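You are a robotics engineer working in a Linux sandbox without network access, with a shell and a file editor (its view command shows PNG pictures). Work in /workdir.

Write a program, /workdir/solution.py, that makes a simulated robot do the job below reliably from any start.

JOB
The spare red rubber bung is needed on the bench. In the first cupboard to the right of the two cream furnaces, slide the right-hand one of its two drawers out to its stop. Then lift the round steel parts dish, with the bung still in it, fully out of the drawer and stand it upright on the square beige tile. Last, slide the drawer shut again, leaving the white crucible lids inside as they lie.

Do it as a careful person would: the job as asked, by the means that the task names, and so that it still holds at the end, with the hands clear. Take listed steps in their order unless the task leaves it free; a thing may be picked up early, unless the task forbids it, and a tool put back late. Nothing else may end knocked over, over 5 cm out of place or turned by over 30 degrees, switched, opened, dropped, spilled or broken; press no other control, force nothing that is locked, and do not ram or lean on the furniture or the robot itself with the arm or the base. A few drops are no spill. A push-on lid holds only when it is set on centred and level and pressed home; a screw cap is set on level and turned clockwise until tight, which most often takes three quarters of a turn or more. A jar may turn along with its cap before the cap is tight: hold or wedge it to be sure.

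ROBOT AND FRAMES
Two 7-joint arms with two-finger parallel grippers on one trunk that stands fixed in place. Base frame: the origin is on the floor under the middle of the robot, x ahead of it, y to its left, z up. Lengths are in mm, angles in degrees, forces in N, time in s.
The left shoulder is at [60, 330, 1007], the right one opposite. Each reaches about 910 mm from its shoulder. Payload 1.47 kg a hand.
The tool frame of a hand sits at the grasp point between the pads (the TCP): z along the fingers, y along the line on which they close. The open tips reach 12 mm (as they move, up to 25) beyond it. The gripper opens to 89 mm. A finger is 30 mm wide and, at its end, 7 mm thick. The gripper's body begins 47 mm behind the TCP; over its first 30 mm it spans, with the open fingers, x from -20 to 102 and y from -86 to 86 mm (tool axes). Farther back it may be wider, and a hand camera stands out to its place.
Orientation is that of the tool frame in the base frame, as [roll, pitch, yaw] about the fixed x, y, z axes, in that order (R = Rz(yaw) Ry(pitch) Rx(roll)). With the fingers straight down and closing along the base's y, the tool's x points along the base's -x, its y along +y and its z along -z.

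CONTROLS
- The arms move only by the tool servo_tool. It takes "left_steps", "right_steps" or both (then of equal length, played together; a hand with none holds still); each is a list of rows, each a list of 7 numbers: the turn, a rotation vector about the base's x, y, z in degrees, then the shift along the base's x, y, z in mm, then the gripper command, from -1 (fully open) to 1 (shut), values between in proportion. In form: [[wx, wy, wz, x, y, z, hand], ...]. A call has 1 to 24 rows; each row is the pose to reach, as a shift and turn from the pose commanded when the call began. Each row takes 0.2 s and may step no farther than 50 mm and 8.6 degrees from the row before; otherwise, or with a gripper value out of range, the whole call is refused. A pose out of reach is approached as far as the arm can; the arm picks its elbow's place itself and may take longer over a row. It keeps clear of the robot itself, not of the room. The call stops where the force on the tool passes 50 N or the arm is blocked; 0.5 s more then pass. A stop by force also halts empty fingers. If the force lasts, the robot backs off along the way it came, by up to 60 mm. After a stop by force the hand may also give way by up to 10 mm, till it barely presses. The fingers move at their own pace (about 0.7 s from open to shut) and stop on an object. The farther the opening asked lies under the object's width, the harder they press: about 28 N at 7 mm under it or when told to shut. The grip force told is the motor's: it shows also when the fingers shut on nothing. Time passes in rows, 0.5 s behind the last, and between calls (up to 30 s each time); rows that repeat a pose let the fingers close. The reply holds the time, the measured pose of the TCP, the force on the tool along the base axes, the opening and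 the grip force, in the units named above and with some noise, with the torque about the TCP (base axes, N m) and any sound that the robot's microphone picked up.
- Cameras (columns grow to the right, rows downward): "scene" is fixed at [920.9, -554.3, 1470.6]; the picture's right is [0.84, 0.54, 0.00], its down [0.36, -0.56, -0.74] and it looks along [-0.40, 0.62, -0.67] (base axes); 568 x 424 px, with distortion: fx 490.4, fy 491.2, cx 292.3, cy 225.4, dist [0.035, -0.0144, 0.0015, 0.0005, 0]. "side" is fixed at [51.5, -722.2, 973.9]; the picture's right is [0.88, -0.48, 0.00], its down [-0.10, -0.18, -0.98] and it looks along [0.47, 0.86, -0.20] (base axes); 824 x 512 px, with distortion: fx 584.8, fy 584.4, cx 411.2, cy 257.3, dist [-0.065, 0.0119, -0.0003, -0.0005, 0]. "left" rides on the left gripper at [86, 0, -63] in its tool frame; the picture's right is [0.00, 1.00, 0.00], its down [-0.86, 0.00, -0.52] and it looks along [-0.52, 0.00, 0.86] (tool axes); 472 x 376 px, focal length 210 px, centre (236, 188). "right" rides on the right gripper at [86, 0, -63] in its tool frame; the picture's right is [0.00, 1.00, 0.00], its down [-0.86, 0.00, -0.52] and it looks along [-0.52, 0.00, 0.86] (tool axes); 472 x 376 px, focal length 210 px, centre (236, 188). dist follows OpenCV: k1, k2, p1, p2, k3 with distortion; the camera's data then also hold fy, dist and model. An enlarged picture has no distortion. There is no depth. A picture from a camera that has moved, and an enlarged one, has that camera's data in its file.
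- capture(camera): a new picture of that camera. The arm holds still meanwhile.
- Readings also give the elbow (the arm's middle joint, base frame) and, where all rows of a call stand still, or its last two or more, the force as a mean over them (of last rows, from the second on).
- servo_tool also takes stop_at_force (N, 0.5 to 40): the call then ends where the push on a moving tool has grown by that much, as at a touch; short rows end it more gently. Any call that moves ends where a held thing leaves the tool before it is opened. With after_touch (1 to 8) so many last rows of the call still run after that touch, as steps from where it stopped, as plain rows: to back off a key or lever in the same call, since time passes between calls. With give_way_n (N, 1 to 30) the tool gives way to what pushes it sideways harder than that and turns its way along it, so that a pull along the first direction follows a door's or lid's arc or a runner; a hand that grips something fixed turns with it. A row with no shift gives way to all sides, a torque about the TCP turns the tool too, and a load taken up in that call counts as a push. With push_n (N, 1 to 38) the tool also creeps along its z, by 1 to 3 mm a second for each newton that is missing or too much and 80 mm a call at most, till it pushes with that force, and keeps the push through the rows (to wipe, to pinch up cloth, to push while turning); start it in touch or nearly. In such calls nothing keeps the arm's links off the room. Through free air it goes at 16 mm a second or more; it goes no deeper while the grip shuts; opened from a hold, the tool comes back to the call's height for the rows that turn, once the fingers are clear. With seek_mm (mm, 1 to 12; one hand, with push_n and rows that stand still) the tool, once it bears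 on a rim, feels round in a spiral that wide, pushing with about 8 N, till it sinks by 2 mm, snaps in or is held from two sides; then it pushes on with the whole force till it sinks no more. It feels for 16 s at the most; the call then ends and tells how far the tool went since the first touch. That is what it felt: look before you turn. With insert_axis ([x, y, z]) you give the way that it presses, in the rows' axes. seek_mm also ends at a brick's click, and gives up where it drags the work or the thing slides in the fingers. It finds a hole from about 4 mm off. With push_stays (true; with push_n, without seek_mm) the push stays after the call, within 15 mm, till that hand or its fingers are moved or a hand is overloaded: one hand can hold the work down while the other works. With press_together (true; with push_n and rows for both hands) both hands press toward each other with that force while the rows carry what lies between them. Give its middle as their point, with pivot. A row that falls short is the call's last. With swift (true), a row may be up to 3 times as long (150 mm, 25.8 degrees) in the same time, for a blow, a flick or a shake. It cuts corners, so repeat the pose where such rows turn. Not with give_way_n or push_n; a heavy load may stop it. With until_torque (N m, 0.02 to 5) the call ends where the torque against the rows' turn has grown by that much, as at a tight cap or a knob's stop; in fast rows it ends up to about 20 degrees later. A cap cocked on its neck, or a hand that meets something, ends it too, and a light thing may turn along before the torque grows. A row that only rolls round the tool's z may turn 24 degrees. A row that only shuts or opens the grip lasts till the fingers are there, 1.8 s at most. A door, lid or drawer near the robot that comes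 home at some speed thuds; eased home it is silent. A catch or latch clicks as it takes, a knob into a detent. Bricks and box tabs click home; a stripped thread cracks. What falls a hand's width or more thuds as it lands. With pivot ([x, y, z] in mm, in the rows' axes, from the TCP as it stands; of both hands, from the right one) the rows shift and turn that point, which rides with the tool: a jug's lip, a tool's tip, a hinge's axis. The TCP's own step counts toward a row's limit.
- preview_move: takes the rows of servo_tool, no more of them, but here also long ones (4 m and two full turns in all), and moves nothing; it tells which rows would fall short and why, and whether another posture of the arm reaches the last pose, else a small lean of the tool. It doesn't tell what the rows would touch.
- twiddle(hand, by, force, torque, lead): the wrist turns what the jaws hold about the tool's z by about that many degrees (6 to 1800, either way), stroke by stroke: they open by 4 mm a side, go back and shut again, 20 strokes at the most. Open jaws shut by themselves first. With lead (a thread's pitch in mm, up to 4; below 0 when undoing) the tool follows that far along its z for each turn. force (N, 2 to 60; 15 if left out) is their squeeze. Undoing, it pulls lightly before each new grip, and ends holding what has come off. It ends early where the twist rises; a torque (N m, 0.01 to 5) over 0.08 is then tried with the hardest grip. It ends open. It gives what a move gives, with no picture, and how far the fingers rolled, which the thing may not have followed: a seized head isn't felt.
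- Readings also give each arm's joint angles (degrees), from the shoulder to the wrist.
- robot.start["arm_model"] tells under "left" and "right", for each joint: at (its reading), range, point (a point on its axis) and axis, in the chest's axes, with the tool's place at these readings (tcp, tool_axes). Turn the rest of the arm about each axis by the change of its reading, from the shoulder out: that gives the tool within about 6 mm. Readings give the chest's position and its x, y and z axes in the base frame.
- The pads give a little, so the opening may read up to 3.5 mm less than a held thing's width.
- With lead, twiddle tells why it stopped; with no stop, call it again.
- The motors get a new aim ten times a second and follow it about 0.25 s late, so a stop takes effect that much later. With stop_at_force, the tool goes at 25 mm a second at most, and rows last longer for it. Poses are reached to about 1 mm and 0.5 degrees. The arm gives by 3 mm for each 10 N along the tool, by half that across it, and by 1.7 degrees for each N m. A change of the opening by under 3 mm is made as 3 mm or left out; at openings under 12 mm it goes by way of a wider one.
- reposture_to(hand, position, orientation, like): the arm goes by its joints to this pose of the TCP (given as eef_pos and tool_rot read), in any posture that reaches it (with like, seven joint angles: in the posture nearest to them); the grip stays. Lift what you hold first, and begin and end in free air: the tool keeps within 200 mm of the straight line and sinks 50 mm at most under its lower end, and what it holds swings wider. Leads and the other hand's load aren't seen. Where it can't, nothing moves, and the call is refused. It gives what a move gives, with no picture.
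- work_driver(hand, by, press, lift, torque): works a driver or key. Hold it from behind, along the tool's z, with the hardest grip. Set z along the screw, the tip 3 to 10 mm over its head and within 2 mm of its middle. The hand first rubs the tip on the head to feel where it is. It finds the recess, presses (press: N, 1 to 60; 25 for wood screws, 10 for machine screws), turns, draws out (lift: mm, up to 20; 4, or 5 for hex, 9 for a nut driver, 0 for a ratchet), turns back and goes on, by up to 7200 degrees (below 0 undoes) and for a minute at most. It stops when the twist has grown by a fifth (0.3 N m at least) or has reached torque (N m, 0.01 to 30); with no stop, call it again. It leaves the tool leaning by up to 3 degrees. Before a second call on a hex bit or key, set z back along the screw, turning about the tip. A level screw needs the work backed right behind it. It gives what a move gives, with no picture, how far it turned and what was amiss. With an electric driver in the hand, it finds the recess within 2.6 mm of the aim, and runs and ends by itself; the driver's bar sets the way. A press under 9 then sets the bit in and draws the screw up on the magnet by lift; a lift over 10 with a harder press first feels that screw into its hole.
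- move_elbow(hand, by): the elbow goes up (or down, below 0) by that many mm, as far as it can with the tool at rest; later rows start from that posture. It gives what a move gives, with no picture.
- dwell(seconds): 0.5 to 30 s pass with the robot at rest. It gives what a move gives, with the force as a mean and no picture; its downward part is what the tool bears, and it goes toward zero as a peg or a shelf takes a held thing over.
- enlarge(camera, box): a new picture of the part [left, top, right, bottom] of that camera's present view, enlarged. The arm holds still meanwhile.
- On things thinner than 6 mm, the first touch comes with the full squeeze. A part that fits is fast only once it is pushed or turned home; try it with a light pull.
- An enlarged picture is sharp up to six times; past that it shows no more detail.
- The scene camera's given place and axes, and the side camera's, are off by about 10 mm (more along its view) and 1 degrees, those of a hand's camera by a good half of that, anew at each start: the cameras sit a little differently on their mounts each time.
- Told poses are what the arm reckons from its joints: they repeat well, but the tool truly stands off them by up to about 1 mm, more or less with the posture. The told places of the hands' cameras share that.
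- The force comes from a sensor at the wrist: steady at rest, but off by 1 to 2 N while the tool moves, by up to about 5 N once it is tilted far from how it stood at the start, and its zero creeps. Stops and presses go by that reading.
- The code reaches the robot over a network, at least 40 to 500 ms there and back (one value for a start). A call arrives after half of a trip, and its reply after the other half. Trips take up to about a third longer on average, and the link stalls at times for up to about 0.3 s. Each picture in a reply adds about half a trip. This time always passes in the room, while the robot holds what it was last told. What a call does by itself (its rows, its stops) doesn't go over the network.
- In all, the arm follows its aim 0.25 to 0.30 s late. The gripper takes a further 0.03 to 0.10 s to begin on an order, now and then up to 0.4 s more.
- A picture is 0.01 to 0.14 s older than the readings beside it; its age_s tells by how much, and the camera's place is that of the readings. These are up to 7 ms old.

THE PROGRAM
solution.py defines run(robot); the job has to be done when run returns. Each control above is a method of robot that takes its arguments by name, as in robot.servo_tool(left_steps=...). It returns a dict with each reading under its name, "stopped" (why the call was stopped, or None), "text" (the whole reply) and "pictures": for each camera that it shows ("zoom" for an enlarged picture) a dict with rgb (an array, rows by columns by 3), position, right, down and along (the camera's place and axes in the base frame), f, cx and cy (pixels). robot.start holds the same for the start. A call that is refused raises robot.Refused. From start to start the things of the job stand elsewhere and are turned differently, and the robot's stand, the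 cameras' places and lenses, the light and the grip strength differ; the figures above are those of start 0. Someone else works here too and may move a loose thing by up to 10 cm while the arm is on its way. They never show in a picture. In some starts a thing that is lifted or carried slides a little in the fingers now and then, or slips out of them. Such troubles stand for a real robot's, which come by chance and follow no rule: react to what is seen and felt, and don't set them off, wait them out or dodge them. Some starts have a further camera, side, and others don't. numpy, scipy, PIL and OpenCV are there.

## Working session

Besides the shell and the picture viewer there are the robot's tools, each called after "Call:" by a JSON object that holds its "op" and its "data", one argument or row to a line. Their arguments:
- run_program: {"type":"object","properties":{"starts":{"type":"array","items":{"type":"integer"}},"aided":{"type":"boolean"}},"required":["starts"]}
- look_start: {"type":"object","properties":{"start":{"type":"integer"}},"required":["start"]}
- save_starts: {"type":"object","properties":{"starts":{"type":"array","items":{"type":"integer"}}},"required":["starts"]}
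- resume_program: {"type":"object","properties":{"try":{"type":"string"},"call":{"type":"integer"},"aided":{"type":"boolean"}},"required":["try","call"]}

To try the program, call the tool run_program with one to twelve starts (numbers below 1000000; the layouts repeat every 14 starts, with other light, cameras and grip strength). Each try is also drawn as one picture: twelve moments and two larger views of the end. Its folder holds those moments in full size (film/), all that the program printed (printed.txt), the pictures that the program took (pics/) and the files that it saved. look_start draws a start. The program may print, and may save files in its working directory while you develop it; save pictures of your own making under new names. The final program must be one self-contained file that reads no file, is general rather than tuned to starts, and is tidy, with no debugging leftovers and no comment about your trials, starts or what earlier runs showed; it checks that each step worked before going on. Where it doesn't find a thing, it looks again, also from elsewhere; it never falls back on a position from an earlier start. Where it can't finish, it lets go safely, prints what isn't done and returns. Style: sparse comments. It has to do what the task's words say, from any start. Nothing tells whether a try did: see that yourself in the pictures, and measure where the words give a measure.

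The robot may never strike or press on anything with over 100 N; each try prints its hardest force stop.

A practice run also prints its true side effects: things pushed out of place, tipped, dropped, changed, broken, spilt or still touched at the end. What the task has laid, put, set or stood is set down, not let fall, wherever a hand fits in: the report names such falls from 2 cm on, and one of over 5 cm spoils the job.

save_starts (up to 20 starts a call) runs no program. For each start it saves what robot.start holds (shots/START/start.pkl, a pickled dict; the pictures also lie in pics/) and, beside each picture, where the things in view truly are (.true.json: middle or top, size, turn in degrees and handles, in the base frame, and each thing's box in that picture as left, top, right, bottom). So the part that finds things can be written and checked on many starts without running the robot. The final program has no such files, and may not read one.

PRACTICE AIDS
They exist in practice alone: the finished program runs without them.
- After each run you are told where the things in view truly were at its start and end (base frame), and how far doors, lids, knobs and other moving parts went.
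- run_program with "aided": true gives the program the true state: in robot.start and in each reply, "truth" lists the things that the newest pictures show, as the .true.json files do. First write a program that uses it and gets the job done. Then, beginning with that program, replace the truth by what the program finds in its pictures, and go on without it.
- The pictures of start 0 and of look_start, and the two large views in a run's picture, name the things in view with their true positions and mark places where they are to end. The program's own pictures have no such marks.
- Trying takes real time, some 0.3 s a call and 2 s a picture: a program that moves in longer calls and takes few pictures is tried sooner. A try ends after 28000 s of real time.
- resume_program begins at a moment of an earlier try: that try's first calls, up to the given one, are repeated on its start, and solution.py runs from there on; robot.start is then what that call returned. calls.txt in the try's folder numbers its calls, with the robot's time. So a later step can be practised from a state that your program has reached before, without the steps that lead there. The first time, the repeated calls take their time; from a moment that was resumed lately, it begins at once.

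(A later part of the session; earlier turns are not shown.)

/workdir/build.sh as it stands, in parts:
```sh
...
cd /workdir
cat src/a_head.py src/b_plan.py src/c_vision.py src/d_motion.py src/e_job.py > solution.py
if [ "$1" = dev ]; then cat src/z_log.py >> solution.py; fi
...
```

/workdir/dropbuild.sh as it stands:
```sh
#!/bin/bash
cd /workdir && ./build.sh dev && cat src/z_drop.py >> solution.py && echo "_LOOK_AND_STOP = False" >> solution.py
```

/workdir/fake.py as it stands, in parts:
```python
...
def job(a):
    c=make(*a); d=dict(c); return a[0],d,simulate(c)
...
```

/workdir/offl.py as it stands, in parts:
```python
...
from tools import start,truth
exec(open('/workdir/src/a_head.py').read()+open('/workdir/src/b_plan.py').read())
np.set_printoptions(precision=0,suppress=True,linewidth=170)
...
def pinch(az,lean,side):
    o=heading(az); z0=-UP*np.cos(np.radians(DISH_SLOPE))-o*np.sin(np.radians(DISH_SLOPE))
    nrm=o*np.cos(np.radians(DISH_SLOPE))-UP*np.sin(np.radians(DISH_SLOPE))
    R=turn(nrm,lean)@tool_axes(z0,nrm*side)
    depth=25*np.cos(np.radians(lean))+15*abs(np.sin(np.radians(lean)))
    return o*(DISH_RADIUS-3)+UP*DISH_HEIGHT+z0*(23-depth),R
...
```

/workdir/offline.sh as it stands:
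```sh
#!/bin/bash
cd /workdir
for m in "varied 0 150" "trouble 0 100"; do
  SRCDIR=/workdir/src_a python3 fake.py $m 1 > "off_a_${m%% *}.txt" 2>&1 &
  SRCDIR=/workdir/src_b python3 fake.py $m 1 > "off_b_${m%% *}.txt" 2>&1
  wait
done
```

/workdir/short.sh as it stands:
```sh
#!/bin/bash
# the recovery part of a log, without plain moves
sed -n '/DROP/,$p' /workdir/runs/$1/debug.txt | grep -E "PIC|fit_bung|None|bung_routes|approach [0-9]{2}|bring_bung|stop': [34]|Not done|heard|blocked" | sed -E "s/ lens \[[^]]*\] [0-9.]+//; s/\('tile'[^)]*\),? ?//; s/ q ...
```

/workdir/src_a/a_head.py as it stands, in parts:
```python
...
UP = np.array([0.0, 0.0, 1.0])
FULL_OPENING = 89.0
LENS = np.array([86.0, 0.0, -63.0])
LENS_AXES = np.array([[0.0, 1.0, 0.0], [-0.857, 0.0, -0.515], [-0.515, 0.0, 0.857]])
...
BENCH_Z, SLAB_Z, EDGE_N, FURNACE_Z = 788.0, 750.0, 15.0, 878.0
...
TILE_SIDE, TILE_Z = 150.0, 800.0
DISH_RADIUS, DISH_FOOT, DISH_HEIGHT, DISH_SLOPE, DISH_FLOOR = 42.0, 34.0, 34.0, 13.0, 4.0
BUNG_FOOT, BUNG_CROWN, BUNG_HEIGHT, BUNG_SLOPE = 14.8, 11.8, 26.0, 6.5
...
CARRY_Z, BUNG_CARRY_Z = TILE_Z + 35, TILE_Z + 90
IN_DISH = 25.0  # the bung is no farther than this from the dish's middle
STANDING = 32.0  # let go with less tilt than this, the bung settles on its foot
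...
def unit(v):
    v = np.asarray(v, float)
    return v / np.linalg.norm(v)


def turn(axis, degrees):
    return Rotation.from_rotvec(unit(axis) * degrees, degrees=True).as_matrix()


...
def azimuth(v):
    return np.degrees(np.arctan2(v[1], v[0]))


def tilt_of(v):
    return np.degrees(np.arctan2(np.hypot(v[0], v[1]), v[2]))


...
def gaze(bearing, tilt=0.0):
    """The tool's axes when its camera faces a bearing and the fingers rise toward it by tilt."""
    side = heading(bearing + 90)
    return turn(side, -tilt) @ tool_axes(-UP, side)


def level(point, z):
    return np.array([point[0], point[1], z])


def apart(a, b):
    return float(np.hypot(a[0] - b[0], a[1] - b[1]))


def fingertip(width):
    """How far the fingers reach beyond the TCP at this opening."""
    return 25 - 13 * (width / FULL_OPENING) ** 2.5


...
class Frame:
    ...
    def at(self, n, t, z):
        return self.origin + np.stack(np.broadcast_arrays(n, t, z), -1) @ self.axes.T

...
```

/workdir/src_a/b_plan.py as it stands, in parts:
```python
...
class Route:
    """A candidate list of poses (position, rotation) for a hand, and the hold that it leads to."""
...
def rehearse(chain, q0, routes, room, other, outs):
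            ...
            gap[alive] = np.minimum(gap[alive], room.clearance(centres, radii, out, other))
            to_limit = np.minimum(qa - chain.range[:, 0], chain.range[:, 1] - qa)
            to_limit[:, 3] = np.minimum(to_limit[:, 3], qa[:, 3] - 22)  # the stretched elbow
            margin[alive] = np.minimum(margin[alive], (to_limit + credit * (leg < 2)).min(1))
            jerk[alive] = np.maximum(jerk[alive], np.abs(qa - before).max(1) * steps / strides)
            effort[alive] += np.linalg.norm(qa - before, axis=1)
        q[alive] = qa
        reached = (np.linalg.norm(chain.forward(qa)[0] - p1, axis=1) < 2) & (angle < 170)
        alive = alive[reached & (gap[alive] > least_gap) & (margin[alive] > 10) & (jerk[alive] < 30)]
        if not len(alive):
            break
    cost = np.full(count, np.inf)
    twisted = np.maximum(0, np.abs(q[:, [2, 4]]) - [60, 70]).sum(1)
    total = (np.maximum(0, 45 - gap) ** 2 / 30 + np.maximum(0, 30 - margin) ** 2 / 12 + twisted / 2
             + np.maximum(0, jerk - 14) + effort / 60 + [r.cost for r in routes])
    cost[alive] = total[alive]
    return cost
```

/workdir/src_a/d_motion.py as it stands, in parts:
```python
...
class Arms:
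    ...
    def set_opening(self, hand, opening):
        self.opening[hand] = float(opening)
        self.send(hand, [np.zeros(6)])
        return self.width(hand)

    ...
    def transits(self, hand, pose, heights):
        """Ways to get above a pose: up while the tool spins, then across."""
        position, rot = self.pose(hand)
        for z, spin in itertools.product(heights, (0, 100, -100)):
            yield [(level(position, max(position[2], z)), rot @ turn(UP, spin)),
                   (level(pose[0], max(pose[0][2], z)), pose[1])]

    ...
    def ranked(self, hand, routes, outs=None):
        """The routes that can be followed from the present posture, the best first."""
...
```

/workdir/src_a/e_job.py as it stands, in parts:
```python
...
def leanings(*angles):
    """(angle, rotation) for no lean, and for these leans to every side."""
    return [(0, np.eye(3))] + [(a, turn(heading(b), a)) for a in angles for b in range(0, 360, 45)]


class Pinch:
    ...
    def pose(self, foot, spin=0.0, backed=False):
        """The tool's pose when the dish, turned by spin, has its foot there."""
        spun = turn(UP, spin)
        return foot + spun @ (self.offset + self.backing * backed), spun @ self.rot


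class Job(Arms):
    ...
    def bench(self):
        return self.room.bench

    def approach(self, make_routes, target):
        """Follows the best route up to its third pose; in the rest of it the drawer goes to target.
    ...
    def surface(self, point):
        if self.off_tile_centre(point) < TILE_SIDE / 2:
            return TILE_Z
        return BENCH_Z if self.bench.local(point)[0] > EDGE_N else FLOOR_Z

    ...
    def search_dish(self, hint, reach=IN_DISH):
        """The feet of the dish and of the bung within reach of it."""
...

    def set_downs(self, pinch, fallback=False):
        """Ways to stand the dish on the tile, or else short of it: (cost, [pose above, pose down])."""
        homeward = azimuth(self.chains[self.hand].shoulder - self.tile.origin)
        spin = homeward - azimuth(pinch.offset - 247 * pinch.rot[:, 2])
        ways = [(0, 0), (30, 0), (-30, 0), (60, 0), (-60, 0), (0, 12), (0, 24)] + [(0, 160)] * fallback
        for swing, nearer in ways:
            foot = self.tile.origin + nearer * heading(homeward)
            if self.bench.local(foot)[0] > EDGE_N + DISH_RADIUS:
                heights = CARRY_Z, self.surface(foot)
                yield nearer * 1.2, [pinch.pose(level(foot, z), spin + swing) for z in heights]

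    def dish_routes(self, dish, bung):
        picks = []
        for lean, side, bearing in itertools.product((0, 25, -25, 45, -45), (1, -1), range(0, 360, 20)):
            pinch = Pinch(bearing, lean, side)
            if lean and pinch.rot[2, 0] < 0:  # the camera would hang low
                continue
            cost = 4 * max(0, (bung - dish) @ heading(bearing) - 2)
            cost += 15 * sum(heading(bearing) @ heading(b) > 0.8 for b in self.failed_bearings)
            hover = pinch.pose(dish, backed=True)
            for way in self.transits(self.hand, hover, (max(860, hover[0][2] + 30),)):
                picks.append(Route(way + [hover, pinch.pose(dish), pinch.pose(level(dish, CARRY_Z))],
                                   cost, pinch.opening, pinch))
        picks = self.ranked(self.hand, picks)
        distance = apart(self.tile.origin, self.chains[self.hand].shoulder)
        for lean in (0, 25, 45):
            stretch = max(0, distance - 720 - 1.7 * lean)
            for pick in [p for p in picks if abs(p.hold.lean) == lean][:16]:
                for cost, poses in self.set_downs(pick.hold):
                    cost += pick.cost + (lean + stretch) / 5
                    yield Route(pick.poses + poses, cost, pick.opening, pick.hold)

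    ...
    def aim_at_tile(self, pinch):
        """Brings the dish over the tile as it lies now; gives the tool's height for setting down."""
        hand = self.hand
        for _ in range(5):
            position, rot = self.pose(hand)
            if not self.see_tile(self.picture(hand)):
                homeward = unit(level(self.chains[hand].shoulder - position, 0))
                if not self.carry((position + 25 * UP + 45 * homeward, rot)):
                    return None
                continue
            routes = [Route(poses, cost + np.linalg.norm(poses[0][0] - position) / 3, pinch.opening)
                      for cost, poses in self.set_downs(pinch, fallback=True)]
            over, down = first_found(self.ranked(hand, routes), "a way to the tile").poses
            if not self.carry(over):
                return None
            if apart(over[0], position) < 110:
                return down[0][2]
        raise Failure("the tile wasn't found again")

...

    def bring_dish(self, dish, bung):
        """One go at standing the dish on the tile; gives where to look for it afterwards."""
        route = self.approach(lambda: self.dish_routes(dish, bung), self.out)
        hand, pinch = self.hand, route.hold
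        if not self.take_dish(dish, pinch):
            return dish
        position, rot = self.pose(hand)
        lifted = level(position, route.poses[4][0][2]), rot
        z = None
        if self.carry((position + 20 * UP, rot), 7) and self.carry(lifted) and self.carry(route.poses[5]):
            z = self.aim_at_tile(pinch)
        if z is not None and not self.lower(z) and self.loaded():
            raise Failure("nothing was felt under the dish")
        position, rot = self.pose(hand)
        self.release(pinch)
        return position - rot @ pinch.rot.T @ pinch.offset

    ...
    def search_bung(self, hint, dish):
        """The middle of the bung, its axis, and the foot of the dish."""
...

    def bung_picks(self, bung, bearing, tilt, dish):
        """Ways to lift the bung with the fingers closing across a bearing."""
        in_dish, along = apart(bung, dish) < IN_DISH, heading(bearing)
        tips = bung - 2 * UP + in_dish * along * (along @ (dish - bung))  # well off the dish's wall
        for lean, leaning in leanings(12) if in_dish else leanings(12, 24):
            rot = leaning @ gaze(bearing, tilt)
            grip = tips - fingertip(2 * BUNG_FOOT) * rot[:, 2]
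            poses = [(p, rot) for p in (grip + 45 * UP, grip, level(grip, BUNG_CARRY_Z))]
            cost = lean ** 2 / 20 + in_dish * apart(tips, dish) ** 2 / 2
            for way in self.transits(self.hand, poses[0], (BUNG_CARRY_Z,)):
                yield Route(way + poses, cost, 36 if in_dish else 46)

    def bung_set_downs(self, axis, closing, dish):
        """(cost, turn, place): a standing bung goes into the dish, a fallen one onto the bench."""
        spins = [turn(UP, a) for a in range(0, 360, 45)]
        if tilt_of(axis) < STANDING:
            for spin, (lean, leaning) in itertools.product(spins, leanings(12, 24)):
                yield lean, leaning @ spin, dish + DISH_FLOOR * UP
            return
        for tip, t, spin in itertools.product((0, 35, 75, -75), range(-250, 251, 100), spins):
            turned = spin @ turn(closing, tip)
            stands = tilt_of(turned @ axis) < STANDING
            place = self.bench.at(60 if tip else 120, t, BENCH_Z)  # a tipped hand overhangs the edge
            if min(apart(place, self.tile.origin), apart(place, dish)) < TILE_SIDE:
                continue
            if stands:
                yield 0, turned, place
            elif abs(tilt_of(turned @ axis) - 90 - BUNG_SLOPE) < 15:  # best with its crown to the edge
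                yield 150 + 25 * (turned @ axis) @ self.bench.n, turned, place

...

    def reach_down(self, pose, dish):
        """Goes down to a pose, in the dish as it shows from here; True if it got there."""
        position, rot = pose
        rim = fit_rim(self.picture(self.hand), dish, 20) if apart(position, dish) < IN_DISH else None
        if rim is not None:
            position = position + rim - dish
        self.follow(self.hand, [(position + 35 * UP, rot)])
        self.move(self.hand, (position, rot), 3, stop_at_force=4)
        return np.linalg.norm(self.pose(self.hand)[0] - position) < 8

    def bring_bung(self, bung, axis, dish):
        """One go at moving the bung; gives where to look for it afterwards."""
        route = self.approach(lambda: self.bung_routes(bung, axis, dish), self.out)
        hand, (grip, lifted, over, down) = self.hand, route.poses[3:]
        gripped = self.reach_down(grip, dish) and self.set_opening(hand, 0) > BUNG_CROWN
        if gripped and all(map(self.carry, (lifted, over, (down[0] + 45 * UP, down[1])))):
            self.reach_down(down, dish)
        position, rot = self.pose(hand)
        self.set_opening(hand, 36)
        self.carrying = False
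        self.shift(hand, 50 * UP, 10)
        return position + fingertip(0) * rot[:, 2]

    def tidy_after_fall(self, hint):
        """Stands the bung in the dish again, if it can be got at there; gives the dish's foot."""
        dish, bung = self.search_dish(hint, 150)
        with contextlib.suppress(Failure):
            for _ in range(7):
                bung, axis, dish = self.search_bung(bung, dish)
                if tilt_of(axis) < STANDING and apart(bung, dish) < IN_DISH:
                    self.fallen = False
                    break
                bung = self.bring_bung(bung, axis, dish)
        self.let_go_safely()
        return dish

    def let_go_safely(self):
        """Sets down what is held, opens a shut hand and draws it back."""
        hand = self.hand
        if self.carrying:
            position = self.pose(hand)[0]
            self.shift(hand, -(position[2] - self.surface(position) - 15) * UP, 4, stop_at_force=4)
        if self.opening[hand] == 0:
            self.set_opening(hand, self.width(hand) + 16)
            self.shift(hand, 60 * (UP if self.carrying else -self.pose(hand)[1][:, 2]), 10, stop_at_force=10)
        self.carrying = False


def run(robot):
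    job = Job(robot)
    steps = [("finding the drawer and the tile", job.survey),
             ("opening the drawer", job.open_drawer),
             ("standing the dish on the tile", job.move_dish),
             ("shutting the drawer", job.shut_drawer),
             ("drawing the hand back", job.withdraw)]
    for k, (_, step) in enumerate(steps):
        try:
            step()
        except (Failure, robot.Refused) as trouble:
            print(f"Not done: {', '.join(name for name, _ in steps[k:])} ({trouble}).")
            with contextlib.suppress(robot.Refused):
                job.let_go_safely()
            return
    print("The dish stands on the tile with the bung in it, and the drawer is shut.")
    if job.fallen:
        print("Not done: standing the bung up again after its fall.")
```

```bash
cd /workdir && for s in 0 4 8; do echo == $s; ./short.sh 021_start$s; done
```

```text
== 0
 83.4 l 3 551.5 -170.2 796.4 F -0.6 0.4 0 w 11.6 0 heard:thud heard: thud
 PIC 5 search_dish dish 569 -177 554 0 bung 571 -163 553 96
 PIC 6 search_bung dish 569 -177 554 0 bung 571 -163 553 96
 SEE fit_bung 571.97 -163.31 554. 0.37 0.92 -0.11
 PLAN left bung_routes 27 -> 0 
 PLAN left bung_routes 27 -> 2 116
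 PLAN left bung_routes 27 -> 4 11
 PLAN left bung_routes 27 -> 0 
 PLAN left approach 672 -> 151 151
 PIC 7 reach_down bring_bung tidy_after_fall dish 569 -177 554 0 bung 571 -163 553 96
 109 l 12 {stop: 4} 568 -171.6 576.1 F -0.2 -0.2 -0.2 w 35.6 0 
 122 l 12 {stop: 4} 638.6 219.1 825.1 F -0.1 -0.2 0.6 w 25.6 26.8 TOUCH 
 PIC 8 search_bung dish 569 -177 554 0 bung 632 223 800 96
 SEE fit_bung 632.73 223.57 801. -0.96 0.27 -0.11
 PLAN left bung_routes 51 -> 34 0
 PLAN left bung_routes 51 -> 34 0
 PLAN left bung_routes 51 -> 30 7
 PLAN left bung_routes 51 -> 17 0
 PLAN left bung_routes 51 -> 18 7
 PLAN left bung_routes 51 -> 14 7
 PLAN left approach 2304 -> 473 7
 144.5 l 12 {stop: 4} 620.8 224.6 820 F -0.2 0 -0.1 w 46.4 0.1 
 156.1 l 12 {stop: 4} 511.6 239.2 820.6 F 0.1 -0.2 -0.1 w 25.6 28 TOUCH 
 PIC 9 search_bung bung 517 248 801 0
 SEE fit_rim None
 SEE fit_bung 517.72 248.91 801. 0. 0. 1.
 PLAN left bung_routes 51 -> 14 7
 PLAN left bung_routes 51 -> 50 0
 PLAN left bung_routes 51 -> 51 0
 PLAN left bung_routes 51 -> 34 0
 PLAN left approach 1632 -> 183 12
 177.3 l 12 {stop: 4} 517.6 248.2 823.1 F -0.1 -0.1 0.2 w 46 0.1 
 PIC 10 reach_down bring_bung tidy_after_fall dish 569 -177 554 0 bung 566 -179 598 12
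 191 l 13 {stop: 4} 568.6 -173.4 578.8 F 0.1 -0.3 0.2 w 24.4 28 TOUCH 
 PIC 11 search_bung dish 569 -177 554 0 bung 569 -181 554 0
 SEE fit_bung 570.45 -180.85 554. 0. 0. 1.
 PIC 12 search_dish dish 569 -177 554 0 bung 569 -181 554 0
 PLAN left approach 182 -> 161 -25
 PIC 13 take_dish bring_dish move_dish dish 569 -177 554 0 bung 569 -181 554 0
 213 l 9 {stop: 4} 570.5 -137.9 575.7 F 0.1 0.1 -0.1 w 22.4 0 
 PIC 14 aim_at_tile bring_dish move_dish dish 810 409 851 5 bung 813 405 851 5
 229.4 l 24 {stop: 3} 782.3 439.5 843.2 F 0 0 0.4 w 8 28 TOUCH 
 PIC 15 search_dish dish 814 417 817 0 bung 817 413 817 0
 PLAN left approach 180 -> 47 0
 PLAN left approach 120 -> 46 0
 PIC 16 views_of_handle first_found locate_handle dish 814 417 817 0 
 PIC 17 views_of_handle first_found locate_handle dish 814 417 817 0 
== 4
 78.9 l 3 507.2 -146.3 765.6 F 0.3 0.1 -0.3 w 11.6 0 heard:thud heard: thud
 PIC 5 search_dish dish 503 -147 554 0 bung 492 -137 553 96
 PIC 6 search_bung dish 503 -147 554 0 bung 492 -137 553 96
 SEE fit_bung 494.25 -137.18 554. -0.97 0.21 -0.11
 PLAN left bung_routes 27 -> 10 53
 PLAN left bung_routes 27 -> 3 64
 PLAN left bung_routes 27 -> 6 53
 PLAN left bung_routes 27 -> 0 
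 PLAN left approach 1152 -> 212 53
 PIC 7 reach_down bring_bung tidy_after_fall dish 503 -147 554 0 bung 492 -137 553 96
 104.4 l 12 {stop: 4} 507.9 -133.9 593.5 F 0.2 0 1 w 35.9 0.1 TOUCH 
 PIC 8 search_bung dish 505 -146 554 0 bung 495 -136 553 96
 SEE fit_bung 493.91 -136.07 554. -0.97 0.21 -0.11
 PLAN left bung_routes 27 -> 15 45
 PLAN left bung_routes 27 -> 6 85
 PLAN left bung_routes 27 -> 10 45
 PLAN left bung_routes 27 -> 0 
 PLAN left approach 1152 -> 215 170
 PIC 9 reach_down bring_bung tidy_after_fall dish 505 -146 554 0 bung 495 -136 553 96
 122.6 l 12 {stop: 4} 514.5 -137.7 592.9 F 0 0 0.1 w 35.6 0 TOUCH 
 PIC 10 search_bung dish 507 -146 554 0 bung 496 -136 553 96
 SEE fit_bung 495.9 -136.28 554. -0.97 0.21 -0.11
 PLAN left bung_routes 27 -> 15 55
 PLAN left bung_routes 27 -> 6 78
 PLAN left bung_routes 27 -> 10 55
 PLAN left bung_routes 27 -> 0 
 PLAN left approach 1152 -> 212 181
 PIC 11 reach_down bring_bung tidy_after_fall dish 507 -146 554 0 bung 496 -136 553 96
 140.2 l 12 {stop: 4} 515.7 -134.7 592.5 F -0.1 0.5 0.5 w 35.9 0.1 TOUCH 
 PIC 12 search_bung dish 509 -146 554 0 bung 499 -135 553 96
 SEE fit_bung 498.64 -135.48 554. -0.97 0.21 -0.11
 PLAN left bung_routes 27 -> 15 53
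 PLAN left bung_routes 27 -> 6 81
 PLAN left bung_routes 27 -> 10 53
 PLAN left bung_routes 27 -> 0 
 PLAN left approach 1152 -> 212 178
 PIC 13 reach_down bring_bung tidy_after_fall dish 509 -146 554 0 bung 499 -135 553 96
 157.9 l 12 {stop: 4} 518.2 -135 592.4 F -0.1 0.4 0.2 w 35.9 0.5 TOUCH 
 PIC 14 search_bung dish 511 -145 554 0 bung 501 -134 553 96
 SEE fit_bung 500.63 -134.87 554. -0.97 0.21 -0.11
 PLAN left bung_routes 27 -> 18 35
 PLAN left bung_routes 27 -> 6 80
 PLAN left bung_routes 27 -> 10 42
 PLAN left bung_routes 27 -> 0 
 PLAN left approach 1152 -> 216 160
 PIC 15 reach_down bring_bung tidy_after_fall dish 511 -145 554 0 bung 501 -134 553 96
 177.1 l 12 {stop: 4} 516.8 -140.3 587.9 F 0.2 0.1 0.6 w 35.9 0 TOUCH 
 PIC 16 search_bung dish 513 -146 554 0 bung 502 -135 553 96
 SEE fit_bung 503.2 -137.05 554. -0.97 0.21 -0.11
 PLAN left bung_routes 27 -> 12 35
 PLAN left bung_routes 27 -> 6 66
 PLAN left bung_routes 27 -> 0 
 PLAN left bung_routes 27 -> 0 
 PLAN left approach 864 -> 182 161
 PIC 17 reach_down bring_bung tidy_after_fall dish 513 -146 554 0 bung 502 -135 553 96
 198.9 l 12 {stop: 4} 517.7 -140.3 587.7 F -0.3 0.5 1.4 w 36.5 0.2 TOUCH 
 PIC 18 search_bung dish 515 -146 554 0 bung 504 -135 553 96
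 SEE fit_bung 505.21 -136.94 554. -0.97 0.21 -0.11
 PLAN left bung_routes 27 -> 14 41
 PLAN left bung_routes 27 -> 6 68
 PLAN left bung_routes 27 -> 0 
 PLAN left bung_routes 27 -> 0 
 PLAN left approach 864 -> 184 167
 PIC 19 reach_down bring_bung tidy_after_fall dish 515 -146 554 0 bung 504 -135 553 96
 219.4 l 12 {stop: 4} 520.2 -139 588.1 F 0.4 0.3 0.7 w 35.9 0.4 TOUCH 
 PIC 20 search_dish dish 517 -145 554 0 bung 506 -135 553 96
 PLAN left approach 224 -> 58 -45
 PIC 21 take_dish bring_dish move_dish dish 517 -145 554 0 bung 506 -135 553 96
 238.9 l 9 {stop: 4} 550 -126.3 576.4 F 0 -0.1 -0.3 w 23.2 0 
 PIC 22 aim_at_tile bring_dish move_dish dish 920 335 851 2 bung 920 321 850 97
 254.3 l 24 {stop: 3} 899.2 371.1 841.3 F 0.7 -0.1 0.8 w 9.2 25.9 TOUCH 
 PIC 23 search_dish dish 920 338 817 0 bung 921 323 816 96
 PIC 24 search_bung dish 920 338 817 0 bung 921 323 816 96
 SEE fit_bung 920.43 322.81 817. 0.31 -0.94 -0.11
 PLAN left bung_routes 27 -> 0 
 PLAN left bung_routes 27 -> 0 
 PLAN left bung_routes 27 -> 0 
 PLAN left bung_routes 27 -> 0 
 PLAN left bung_routes 27 -> 0 
 PLAN left bung_routes 27 -> 0 
 PLAN left bung_routes 27 -> 0 
 PLAN left bung_routes 27 -> 0 
 PLAN left bung_routes 27 -> 0 
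 PLAN left bung_routes 27 -> 0 
 PLAN left bung_routes 27 -> 0 
 PLAN left bung_routes 27 -> 0 
 PLAN right bung_routes 27 -> 0 
 PLAN right bung_routes 27 -> 0 
 PLAN right bung_routes 27 -> 0 
 PLAN right bung_routes 27 -> 0 
 PIC 25 search_dish dish 920 338 817 0 
 SEE find_dish None
 PIC 26 search_dish dish 920 338 817 0 
 SEE find_dish None
 PIC 27 search_dish dish 920 338 817 0 
 SEE find_dish None
 PIC 28 search_dish dish 920 338 817 0 bung 921 323 816 96
 PLAN right approach 180 -> 91 0
 PLAN right approach 120 -> 34 2
 PIC 29 views_of_handle first_found locate_handle dish 920 338 817 0 
 PIC 30 views_of_handle first_found locate_handle dish 920 338 817 0 
Not done: standing the bung up again after its fall.
== 8
 86.4 l 3 601.1 -122.2 765.3 F 0.3 0 0.2 w 12 0.1 heard:thud heard: thud
 PIC 5 search_dish dish 612 -120 554 0 bung 610 -106 553 96
 PIC 6 search_bung dish 612 -120 554 0 bung 610 -106 553 96
 SEE fit_bung 610.11 -106.84 554. -0.8 0.58 -0.11
 PLAN left bung_routes 27 -> 2 80
 PLAN left bung_routes 27 -> 3 56
 PLAN left bung_routes 27 -> 4 80
 PLAN left bung_routes 27 -> 6 56
 PLAN left approach 1632 -> 328 80
 PIC 7 reach_down bring_bung tidy_after_fall dish 612 -120 554 0 bung 610 -106 553 96
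 114.5 l 12 {stop: 4} 618.3 -108 598.1 F 0.4 -0.2 1.6 w 35.6 0 TOUCH 
 PIC 8 search_bung dish 613 -121 554 0 bung 611 -108 553 96
 SEE fit_bung 609.73 -105.98 554. -0.8 0.58 -0.11
 PLAN left bung_routes 27 -> 2 63
 PLAN left bung_routes 27 -> 6 54
 PLAN left bung_routes 27 -> 0 
 PLAN left bung_routes 27 -> 3 54
 PLAN left approach 1344 -> 301 63
 PIC 9 reach_down bring_bung tidy_after_fall dish 613 -121 554 0 bung 611 -108 553 96
 138.8 l 12 {stop: 4} 616.2 -109.2 588.3 F 0.5 -0.3 0.7 w 35.9 0.1 TOUCH 
 PIC 10 search_bung dish 617 -117 554 0 bung 613 -104 553 96
 SEE fit_bung 612.15 -102.38 554. -0.84 0.53 -0.11
 PLAN left bung_routes 27 -> 4 58
 PLAN left bung_routes 27 -> 6 54
 PLAN left bung_routes 27 -> 0 
 PLAN left bung_routes 27 -> 3 54
 PLAN left approach 1440 -> 322 58
 PIC 11 reach_down bring_bung tidy_after_fall dish 617 -117 554 0 bung 613 -104 553 96
 164 l 12 {stop: 4} 619.2 -109.8 583.8 F 0 -0.3 1.1 w 35.6 0 TOUCH 
 PIC 12 search_bung dish 619 -113 554 0 bung 614 -100 553 96
 SEE fit_bung 613.69 -99.11 554. -0.88 0.47 -0.11
 PLAN left bung_routes 27 -> 6 60
 PLAN left bung_routes 27 -> 6 56
 PLAN left bung_routes 27 -> 0 
 PLAN left bung_routes 27 -> 3 56
 PLAN left approach 1440 -> 311 60
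 PIC 13 reach_down bring_bung tidy_after_fall dish 619 -113 554 0 bung 614 -100 553 96
 188.1 l 12 {stop: 4} 621 -105.8 584 F 0 -0.4 1.1 w 35.6 0.2 TOUCH 
 PIC 14 search_bung dish 620 -110 554 0 bung 615 -97 553 96
 SEE fit_bung 614.67 -95.48 554. -0.91 0.4 -0.11
 PLAN left bung_routes 27 -> 6 62
 PLAN left bung_routes 27 -> 6 51
 PLAN left bung_routes 27 -> 0 
 PLAN left bung_routes 27 -> 3 51
 PLAN left approach 1440 -> 307 62
 PIC 15 reach_down bring_bung tidy_after_fall dish 620 -110 554 0 bung 615 -97 553 96
 212.4 l 12 {stop: 4} 621.7 -102.3 584.6 F 0.4 0 1.4 w 35.9 0 TOUCH 
 PIC 16 search_bung dish 621 -106 554 0 bung 615 -94 553 96
 SEE fit_bung 614.78 -92.34 554. -0.91 0.4 -0.11
 PLAN left bung_routes 27 -> 6 60
 PLAN left bung_routes 27 -> 6 58
 PLAN left bung_routes 27 -> 0 
 PLAN left bung_routes 27 -> 3 58
 PLAN left approach 1440 -> 306 60
 PIC 17 reach_down bring_bung tidy_after_fall dish 621 -106 554 0 bung 615 -94 553 96
 237.3 l 12 {stop: 4} 621.2 -98.5 584.3 F 0.2 -0.3 0.7 w 35.9 0.1 TOUCH 
 PIC 18 search_bung dish 622 -103 554 0 bung 616 -91 553 96
 SEE fit_bung 614.9 -89.22 554. -0.93 0.34 -0.11
 PLAN left bung_routes 27 -> 6 57
 PLAN left bung_routes 27 -> 8 56
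 PLAN left bung_routes 27 -> 0 
 PLAN left bung_routes 27 -> 4 56
 PLAN left approach 1440 -> 303 57
 PIC 19 reach_down bring_bung tidy_after_fall dish 622 -103 554 0 bung 616 -91 553 96
 261.6 l 12 {stop: 4} 621.8 -94.4 585.2 F 0.2 -0.1 0.7 w 35.9 0 TOUCH 
 PIC 20 search_dish dish 622 -100 554 0 bung 616 -87 553 96
 PLAN left approach 301 -> 163 25
 PIC 21 take_dish bring_dish move_dish dish 622 -100 554 0 bung 616 -87 553 96
 283.5 l 9 {stop: 4} 589.3 -123.1 576.9 F 0.1 -0.1 0.3 w 21.6 0 
 PIC 22 aim_at_tile bring_dish move_dish dish 880 278 850 2 bung 875 288 849 97
 298.3 l 24 {stop: 3} 846.6 262.1 841.9 F 0.2 -0.5 0.9 w 6 26.9 TOUCH 
 PIC 23 search_dish dish 878 288 817 0 bung 874 299 816 96
 PIC 24 search_bung dish 878 288 817 0 bung 874 299 816 96
 SEE fit_bung 874.37 300.37 817. -0.93 0.34 -0.11
 PLAN left bung_routes 27 -> 0 
 PLAN left bung_routes 27 -> 0 
 PLAN left bung_routes 27 -> 0 
 PLAN left bung_routes 27 -> 0 
 PLAN left bung_routes 27 -> 0 
 PLAN left bung_routes 27 -> 0 
 PLAN left bung_routes 27 -> 0 
 PLAN left bung_routes 27 -> 0 
 PLAN left bung_routes 27 -> 0 
 PLAN left bung_routes 27 -> 0 
 PLAN left bung_routes 27 -> 0 
 PLAN left bung_routes 27 -> 0 
 PLAN right bung_routes 27 -> 0 
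 PLAN right bung_routes 27 -> 0 
 PLAN right bung_routes 27 -> 0 
 PLAN right bung_routes 27 -> 0 
 PIC 25 search_dish dish 878 288 817 0 bung 874 299 816 96
 PLAN right approach 180 -> 16 0
 PLAN right approach 120 -> 33 2
 PIC 26 views_of_handle first_found locate_handle dish 878 288 817 0 
 PIC 27 views_of_handle first_found locate_handle dish 878 288 817 0 bung 874 299 816 96
Not done: standing the bung up again after its fall.
```

```bash
cd /workdir && tail -n 30 off_*_varied.txt off_*_trouble.txt 2>/dev/null | grep -E "==>|BAD| of " | cut -c1-210; python3 - <<'E'
p='src/e_job.py'; s=open(p).read()

a=s.index('    def set_downs(self'); b=s.index('    def dish_routes')
s=s[:a]+'''    def free_spots(self, n):
        spots = [self.bench.at(n, t, BENCH_Z) for t in range(-300, 301, 75)]
        return [spot for spot in spots if apart(spot, self.tile.origin) > TILE_SIDE]

    def set_downs(self, pinch, on_bench):
        """Ways to stand the dish on the tile or on the bench: (cost, [pose above, pose down])."""
        shoulder, tile = self.chains[self.hand].shoulder, self.tile.origin
        if on_bench:
            places = [(200 + apart(spot, shoulder) / 10, spot, 0) for spot in self.free_spots(120)]
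        else:
            places = [(0, tile, swing) for swing in (0, 30, -30, 60, -60)]
            places += [(1.2 * d, tile + d * unit(level(shoulder - tile, 0)), 0) for d in (12, 24)]
        for cost, foot, swing in places:
            spin = azimuth(shoulder - foot) - azimuth(pinch.offset - 247 * pinch.rot[:, 2]) + swing
            yield cost, [pinch.pose(level(foot, z), spin) for z in (CARRY_Z, self.surface(foot))]

'''+s[b:]
s=s.replace("def dish_routes(self, dish, bung):","def dish_routes(self, dish, bung, on_bench):")
s=s.replace("stretch = max(0, distance - 720 - 1.7 * lean)","stretch = 0 if on_bench else max(0, distance - 720 - 1.7 * lean)")
s=s.replace("self.set_downs(pick.hold):","self.set_downs(pick.hold, on_bench):")
s=s.replace("for cost, poses in self.set_downs(pinch, fallback=True)]","for on_bench in (False, True) for cost, poses in self.set_downs(pinch, on_bench)]")
s=s.replace('''    def bring_dish(self, dish, bung):
        """One go at standing the dish on the tile; gives where to look for it afterwards."""
        route = self.approach(lambda: self.dish_routes(dish, bung), self.out)''','''    def bring_dish(self, dish, bung, on_bench=False):
        """One go at standing the dish on the tile or the bench; gives where to look for it afterwards."""
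        route = self.approach(lambda: self.dish_routes(dish, bung, on_bench), self.out)''')
s=s.replace("            z = self.aim_at_tile(pinch)\n","            z = route.poses[6][0][2] if on_bench else self.aim_at_tile(pinch)\n")

a=s.index('    def bung_picks(self'); b=s.index('    def bung_set_downs')
s=s[:a]+'''    def bung_picks(self, tips, bearing, tilt):
        """Ways to lift the bung with the fingers closing across a bearing."""
        for lean, leaning in leanings(12, 24):
            rot = leaning @ gaze(bearing, tilt)
            grip = tips - fingertip(BUNG_OPENING) * rot[:, 2] - 3 * UP
            poses = [(p, rot) for p in (grip + 45 * UP, grip, level(grip, BUNG_CARRY_Z))]
            for way in self.transits(self.hand, poses[0], (BUNG_CARRY_Z,)):
                yield Route(way + poses, lean ** 2 / 10, BUNG_OPENING)

'''+s[b:]
a=s.index('        for tip, t, spin in itertools.product'); b=s.index('    def reach_down')
s=s[:a]+'''        for tip, spin in itertools.product((0, 35, 75, -75), spins):
            turned = spin @ turn(closing, tip)
            if tilt_of(turned @ axis) < STANDING:
                cost = 0
            elif abs(tilt_of(turned @ axis) - 90 - BUNG_SLOPE) < 15:  # best with its crown to the edge
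                cost = 150 + tip + 25 * (turned @ axis) @ self.bench.n
            else:
                continue
            for spot in self.free_spots(60 if tip else 120):  # a tipped hand has to overhang the edge
                if apart(spot, dish) > TILE_SIDE:
                    yield cost, turned, spot

    def bung_routes(self, bung, axis, dish):
        tips, bearing, grips = bung, azimuth(axis), [(0, 0), (180, 0), (0, -40), (180, 35)]
        if apart(bung, dish) < IN_DISH:  # the fingers fit in only near the middle
            tips, bearing, grips = level((bung + 3 * dish) / 4, bung[2]), azimuth(bung - dish), grips[:2]
        elif abs(axis[2]) > 0.5 or bung[2] < BENCH_Z:
            grips[2:] = (90, 0), (270, 0)
        for spin, tilt in grips:
            for pick in self.ranked(self.hand, list(self.bung_picks(tips, bearing + spin, tilt)))[:3]:
                grip, rot = pick.poses[3]
                for cost, turned, place in self.bung_set_downs(axis, rot[:, 1], dish):
                    down = place + BUNG_HEIGHT / 2 * UP + turned @ (grip - bung)
                    poses = [(p, turned @ rot) for p in (level(down, BUNG_CARRY_Z), down)]
                    yield Route(pick.poses + poses, pick.cost + cost, BUNG_OPENING)

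'''+s[b:]
s=s.replace("        self.set_opening(hand, 36)\n","        self.set_opening(hand, BUNG_OPENING)\n")
a=s.index('    def tidy_after_fall'); b=s.index('    def let_go_safely')
s=s[:a]+'''    def tidy_after_fall(self, hint):
        """Stands the bung in the dish again; gives the dish's foot."""
        dish, bung = self.search_dish(hint, 150)
        with contextlib.suppress(Failure):
            for _ in range(8):
                bung, axis, dish = self.search_bung(bung, dish)
                if apart(bung, dish) > IN_DISH:
                    bung = self.bring_bung(bung, axis, dish)
                elif tilt_of(axis) < STANDING:
                    self.fallen = False
                    break
                elif dish[2] == BENCH_Z:
                    bung = self.bring_bung(bung, axis, dish)
                else:  # there is more room on the bench
                    dish, bung = self.search_dish(self.bring_dish(dish, bung, on_bench=True), 150)
        self.let_go_safely()
        return dish

'''+s[b:]
open(p,'w').write(s)
p='src/a_head.py'; s=open(p).read()
s=s.replace("FULL_OPENING = 89.0\n","FULL_OPENING, BUNG_OPENING = 89.0, 41.0\n")
open(p,'w').write(s)
E
sed -n '/def move_dish/,/def search_bung/p' src/e_job.py
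```

```text
==> off_a_varied.txt <==
10 BAD 0 (-532,-114) 12 (357,0) (147,-90) {'off': 378, 'msg': 'Not done: opening the drawer, standing the dish on the tile, shutting the drawer, drawing the hand back (neither arm has a clear way).', 'events': 
50 BAD 0 (-532,-14) 12 (272,164) (126,-72) {'off': 368, 'msg': 'Not done: opening the drawer, standing the dish on the tile, shutting the drawer, drawing the hand back (neither arm has a clear way).', 'events':
89 BAD 0 (-582,-114) 12 (327,-26) (149,-63) {'off': 0, 'msg': 'Not done: shutting the drawer, drawing the hand back (neither arm has a clear way).', 'events': ['elbow', 'change_hands', 'elbow'], 'gap': 30, 'fir
96 BAD 0 (-532,36) 12 (272,67) (148,-71) {'off': 314, 'msg': 'Not done: opening the drawer, standing the dish on the tile, shutting the drawer, drawing the hand back (neither arm has a clear way).', 'events': [
100 BAD 0 (-532,-164) 12 (193,-21) (182,-74) {'off': 179, 'msg': 'Not done: opening the drawer, standing the dish on the tile, shutting the drawer, drawing the hand back (neither arm has a clear way).', 'events
122 BAD 0 (-532,-164) 12 (220,11) (171,-77) {'off': 226, 'msg': 'Not done: opening the drawer, standing the dish on the tile, shutting the drawer, drawing the hand back (neither arm has a clear way).', 'events'
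132 BAD 0 (-532,-64) 12 (391,164) (130,-60) {'off': 472, 'msg': 'Not done: opening the drawer, standing the dish on the tile, shutting the drawer, drawing the hand back (neither arm has a clear way).', 'events'
134 BAD 0 (-532,-64) 12 (270,126) (131,-67) {'off': 347, 'msg': 'Not done: opening the drawer, standing the dish on the tile, shutting the drawer, drawing the hand back (neither arm has a clear way).', 'events'
142 of 150
==> off_b_varied.txt <==
10 BAD 0 (-532,-114) 12 (357,0) (147,-90) {'off': 378, 'msg': 'Not done: opening the drawer, standing the dish on the tile, shutting the drawer, drawing the hand back (neither arm has a clear way).', 'events': 
50 BAD 0 (-532,-14) 12 (272,164) (126,-72) {'off': 368, 'msg': 'Not done: opening the drawer, standing the dish on the tile, shutting the drawer, drawing the hand back (neither arm has a clear way).', 'events':
96 BAD 0 (-532,36) 12 (272,67) (148,-71) {'off': 314, 'msg': 'Not done: opening the drawer, standing the dish on the tile, shutting the drawer, drawing the hand back (neither arm has a clear way).', 'events': [
100 BAD 0 (-532,-164) 12 (193,-21) (182,-74) {'off': 179, 'msg': 'Not done: opening the drawer, standing the dish on the tile, shutting the drawer, drawing the hand back (neither arm has a clear way).', 'events
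122 BAD 0 (-532,-164) 12 (220,11) (171,-77) {'off': 226, 'msg': 'Not done: opening the drawer, standing the dish on the tile, shutting the drawer, drawing the hand back (neither arm has a clear way).', 'events'
132 BAD 0 (-532,-64) 12 (391,164) (130,-60) {'off': 472, 'msg': 'Not done: opening the drawer, standing the dish on the tile, shutting the drawer, drawing the hand back (neither arm has a clear way).', 'events'
134 BAD 0 (-532,-64) 12 (270,126) (131,-67) {'off': 347, 'msg': 'Not done: opening the drawer, standing the dish on the tile, shutting the drawer, drawing the hand back (neither arm has a clear way).', 'events'
143 of 150
==> off_a_trouble.txt <==
==> off_b_trouble.txt <==
    def move_dish(self):
        dish, bung = self.search_dish(self.bench.at(220 - self.out, 0, FLOOR_Z))
        for _ in range(6):
            hint = self.bring_dish(dish, bung)
            if self.fallen:
                hint = self.tidy_after_fall(hint)
            dish, bung = self.search_dish(hint)
            if self.off_tile_centre(dish) < TILE_SIDE / 2 - DISH_FOOT - 4:
                return
        raise Failure("the dish couldn't be brought onto the tile")

    # -- the bung, after a fall

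    def search_bung(self, hint, dish):
```

```bash
cd /workdir && python3 - <<'E'
p='src/e_job.py'; s=open(p).read()
s=s.replace("        self.fallen = False\n        self.shove","        self.fallen = self.toppled = False\n        self.shove")
s=s.replace('''        dish, bung = self.search_dish(hint, 150)
        with contextlib''','''        dish, bung = self.search_dish(hint, 150)
        self.toppled = True
        with contextlib''')
s=s.replace("                    self.fallen = False\n                    break","                    self.toppled = False\n                    break")
s=s.replace("        self.let_go_safely()\n        return dish\n","        self.let_go_safely()\n        self.fallen = False\n        return dish\n")
s=s.replace("    if job.fallen:\n","    if job.toppled:\n")
open(p,'w').write(s)
p='src/b_plan.py'; s=open(p).read()
s=s.replace("(jerk[alive] < 30)","(jerk[alive] < 45)")
open(p,'w').write(s)
E
pkill -f offline.sh; pkill -f fake.py; cat > fk.sh <<'E'
#!/bin/bash
cd /workdir; python3 fake.py "$@" 2>&1 | sed -E "s/'first': [0-9]+, //; s/Not done: standing the dish on the tile, shutting the drawer, drawing the hand back//; s/'//g; s/The dish stands on the tile with the bung in it, and the drawer is shut.//; s/elbow, change_hands, elbow/CH/g"
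E
chmod +x fk.sh; time timeout 570 ./fk.sh fall 0 60 2 > f.txt; grep -E "BAD| of |CH" f.txt
```

```text
10 BAD 0 (-582,-64) 12 (357,0) (147,-90) 100.0 (96,344,(-5,-12)) {off: 566, msg:  (neither arm has a clear way)., events: [CH], gap: 32, reach: 918, calls: 26}
15 BAD 0 (-682,-64) 13 (210,-21) (152,-89) 640.0 (52,351,(-1,-5)) {off: 0, msg: \nNot done: standing the bung up again after its fall., events: [slip, CH, CH], gap: 30, reach: 880, calls: 91}
16 BAD 45 (-482,336) 10 (133,39) (155,-94) 100.0 (180,288,(9,-9)) {off: 163, msg: " (the dish wasnt found upright with the bung in it).", events: [slip, set105, set29, CH], gap: 13, reach: 594, calls: 88}
19 BAD 45 (-482,336) 10 (188,-17) (131,-69) 640.0 (180,329,(2,-8)) {off: 191, msg: " (the dish wasnt found upright with the bung in it).", events: [slip, set105, CH], gap: 12, reach: 672, calls: 74}
20 BAD 0 (-682,-64) 13 (142,74) (111,-127) 100.0 (180,161,(12,9)) {off: 149, msg: " (the dish wasnt found upright with the bung in it).", events: [slip, set105, CH, set96, set24, CH], gap: 16, reach: 788, calls: 105}
21 BAD 0 (-632,-64) 5 (321,-12) (156,-60) 100.0 (52,243,(-1,1)) {off: 510, msg:  (neither arm has a clear way)., events: [CH], gap: 32, reach: 935, calls: 27}
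27 OK  45 (-482,436) 14 (141,34) (126,-98) 100.0 (96,339,(1,4)) {off: 0, events: [slip, set98, CH, set24, set12], gap: 30, reach: 687, calls: 126}
28 OK  0 (-682,-64) 13 (127,162) (119,-127) 640.0 (180,53,(-9,-1)) {off: 0, events: [slip, set106, CH, set23, set24, CH], gap: 13, reach: 756, calls: 120}
34 OK  45 (-482,436) 0 (179,100) (145,-67) 100.0 (180,347,(6,-5)) {off: 0, events: [slip, set105, set23, CH, set0], gap: 15, reach: 653, calls: 124}
35 OK  45 (-482,436) 4 (390,159) (129,-117) 100.0 (96,325,(10,-7)) {off: 0, events: [slip, set23, CH, set12, CH], gap: 10, reach: 758, calls: 115}
39 BAD 0 (-682,-64) 13 (146,31) (152,-67) 100.0 (96,239,(2,3)) {off: 191, msg: " (the dish wasnt found upright with the bung in it).", events: [slip, set22, CH], gap: 22, reach: 803, calls: 78}
54 BAD 0 (-632,-64) 5 (129,85) (114,-79) 100.0 (52,335,(-1,-2)) {off: 0, msg: \nNot done: standing the bung up again after its fall., events: [slip, CH, CH], g
real	9m30.013s
user	0m0.010s
sys	0m0.004s
```

```bash
cd /workdir && python3 - <<'E'
p='src/e_job.py'; s=open(p).read()
a=s.index('    def free_spots(self'); b=s.index('    def set_downs')
s=s[:a]+'''    def free_spots(self, n):
        """(cost, point) along the bench, clear of the tile and best within easy reach."""
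        for t in range(-300, 376, 75):
            spot = self.bench.at(n, t, BENCH_Z)
            if apart(spot, self.tile.origin) > TILE_SIDE:
                yield max(0, apart(spot, self.chains[self.hand].shoulder) - 650) * 2, spot

'''+s[b:]
s=s.replace("places = [(200 + apart(spot, shoulder) / 10, spot, 0) for spot in self.free_spots(120)]","places = [(200 + cost, spot, 0) for cost, spot in self.free_spots(90)]")
s=s.replace('''            for spot in self.free_spots(60 if tip else 120):  # a tipped hand has to overhang the edge
                if apart(spot, dish) > TILE_SIDE:
                    yield cost, turned, spot''','''            for stretch, spot in self.free_spots(60 if tip else 90):  # a tipped hand overhangs the edge
                if apart(spot, dish) > 3 * DISH_RADIUS:
                    yield cost + stretch, turned, spot''')
open(p,'w').write(s)
E
(nohup ./fk.sh fall 0 70 2 > f.txt 2>&1 &); ./dropbuild.sh
```

```text
1269 solution.py
```

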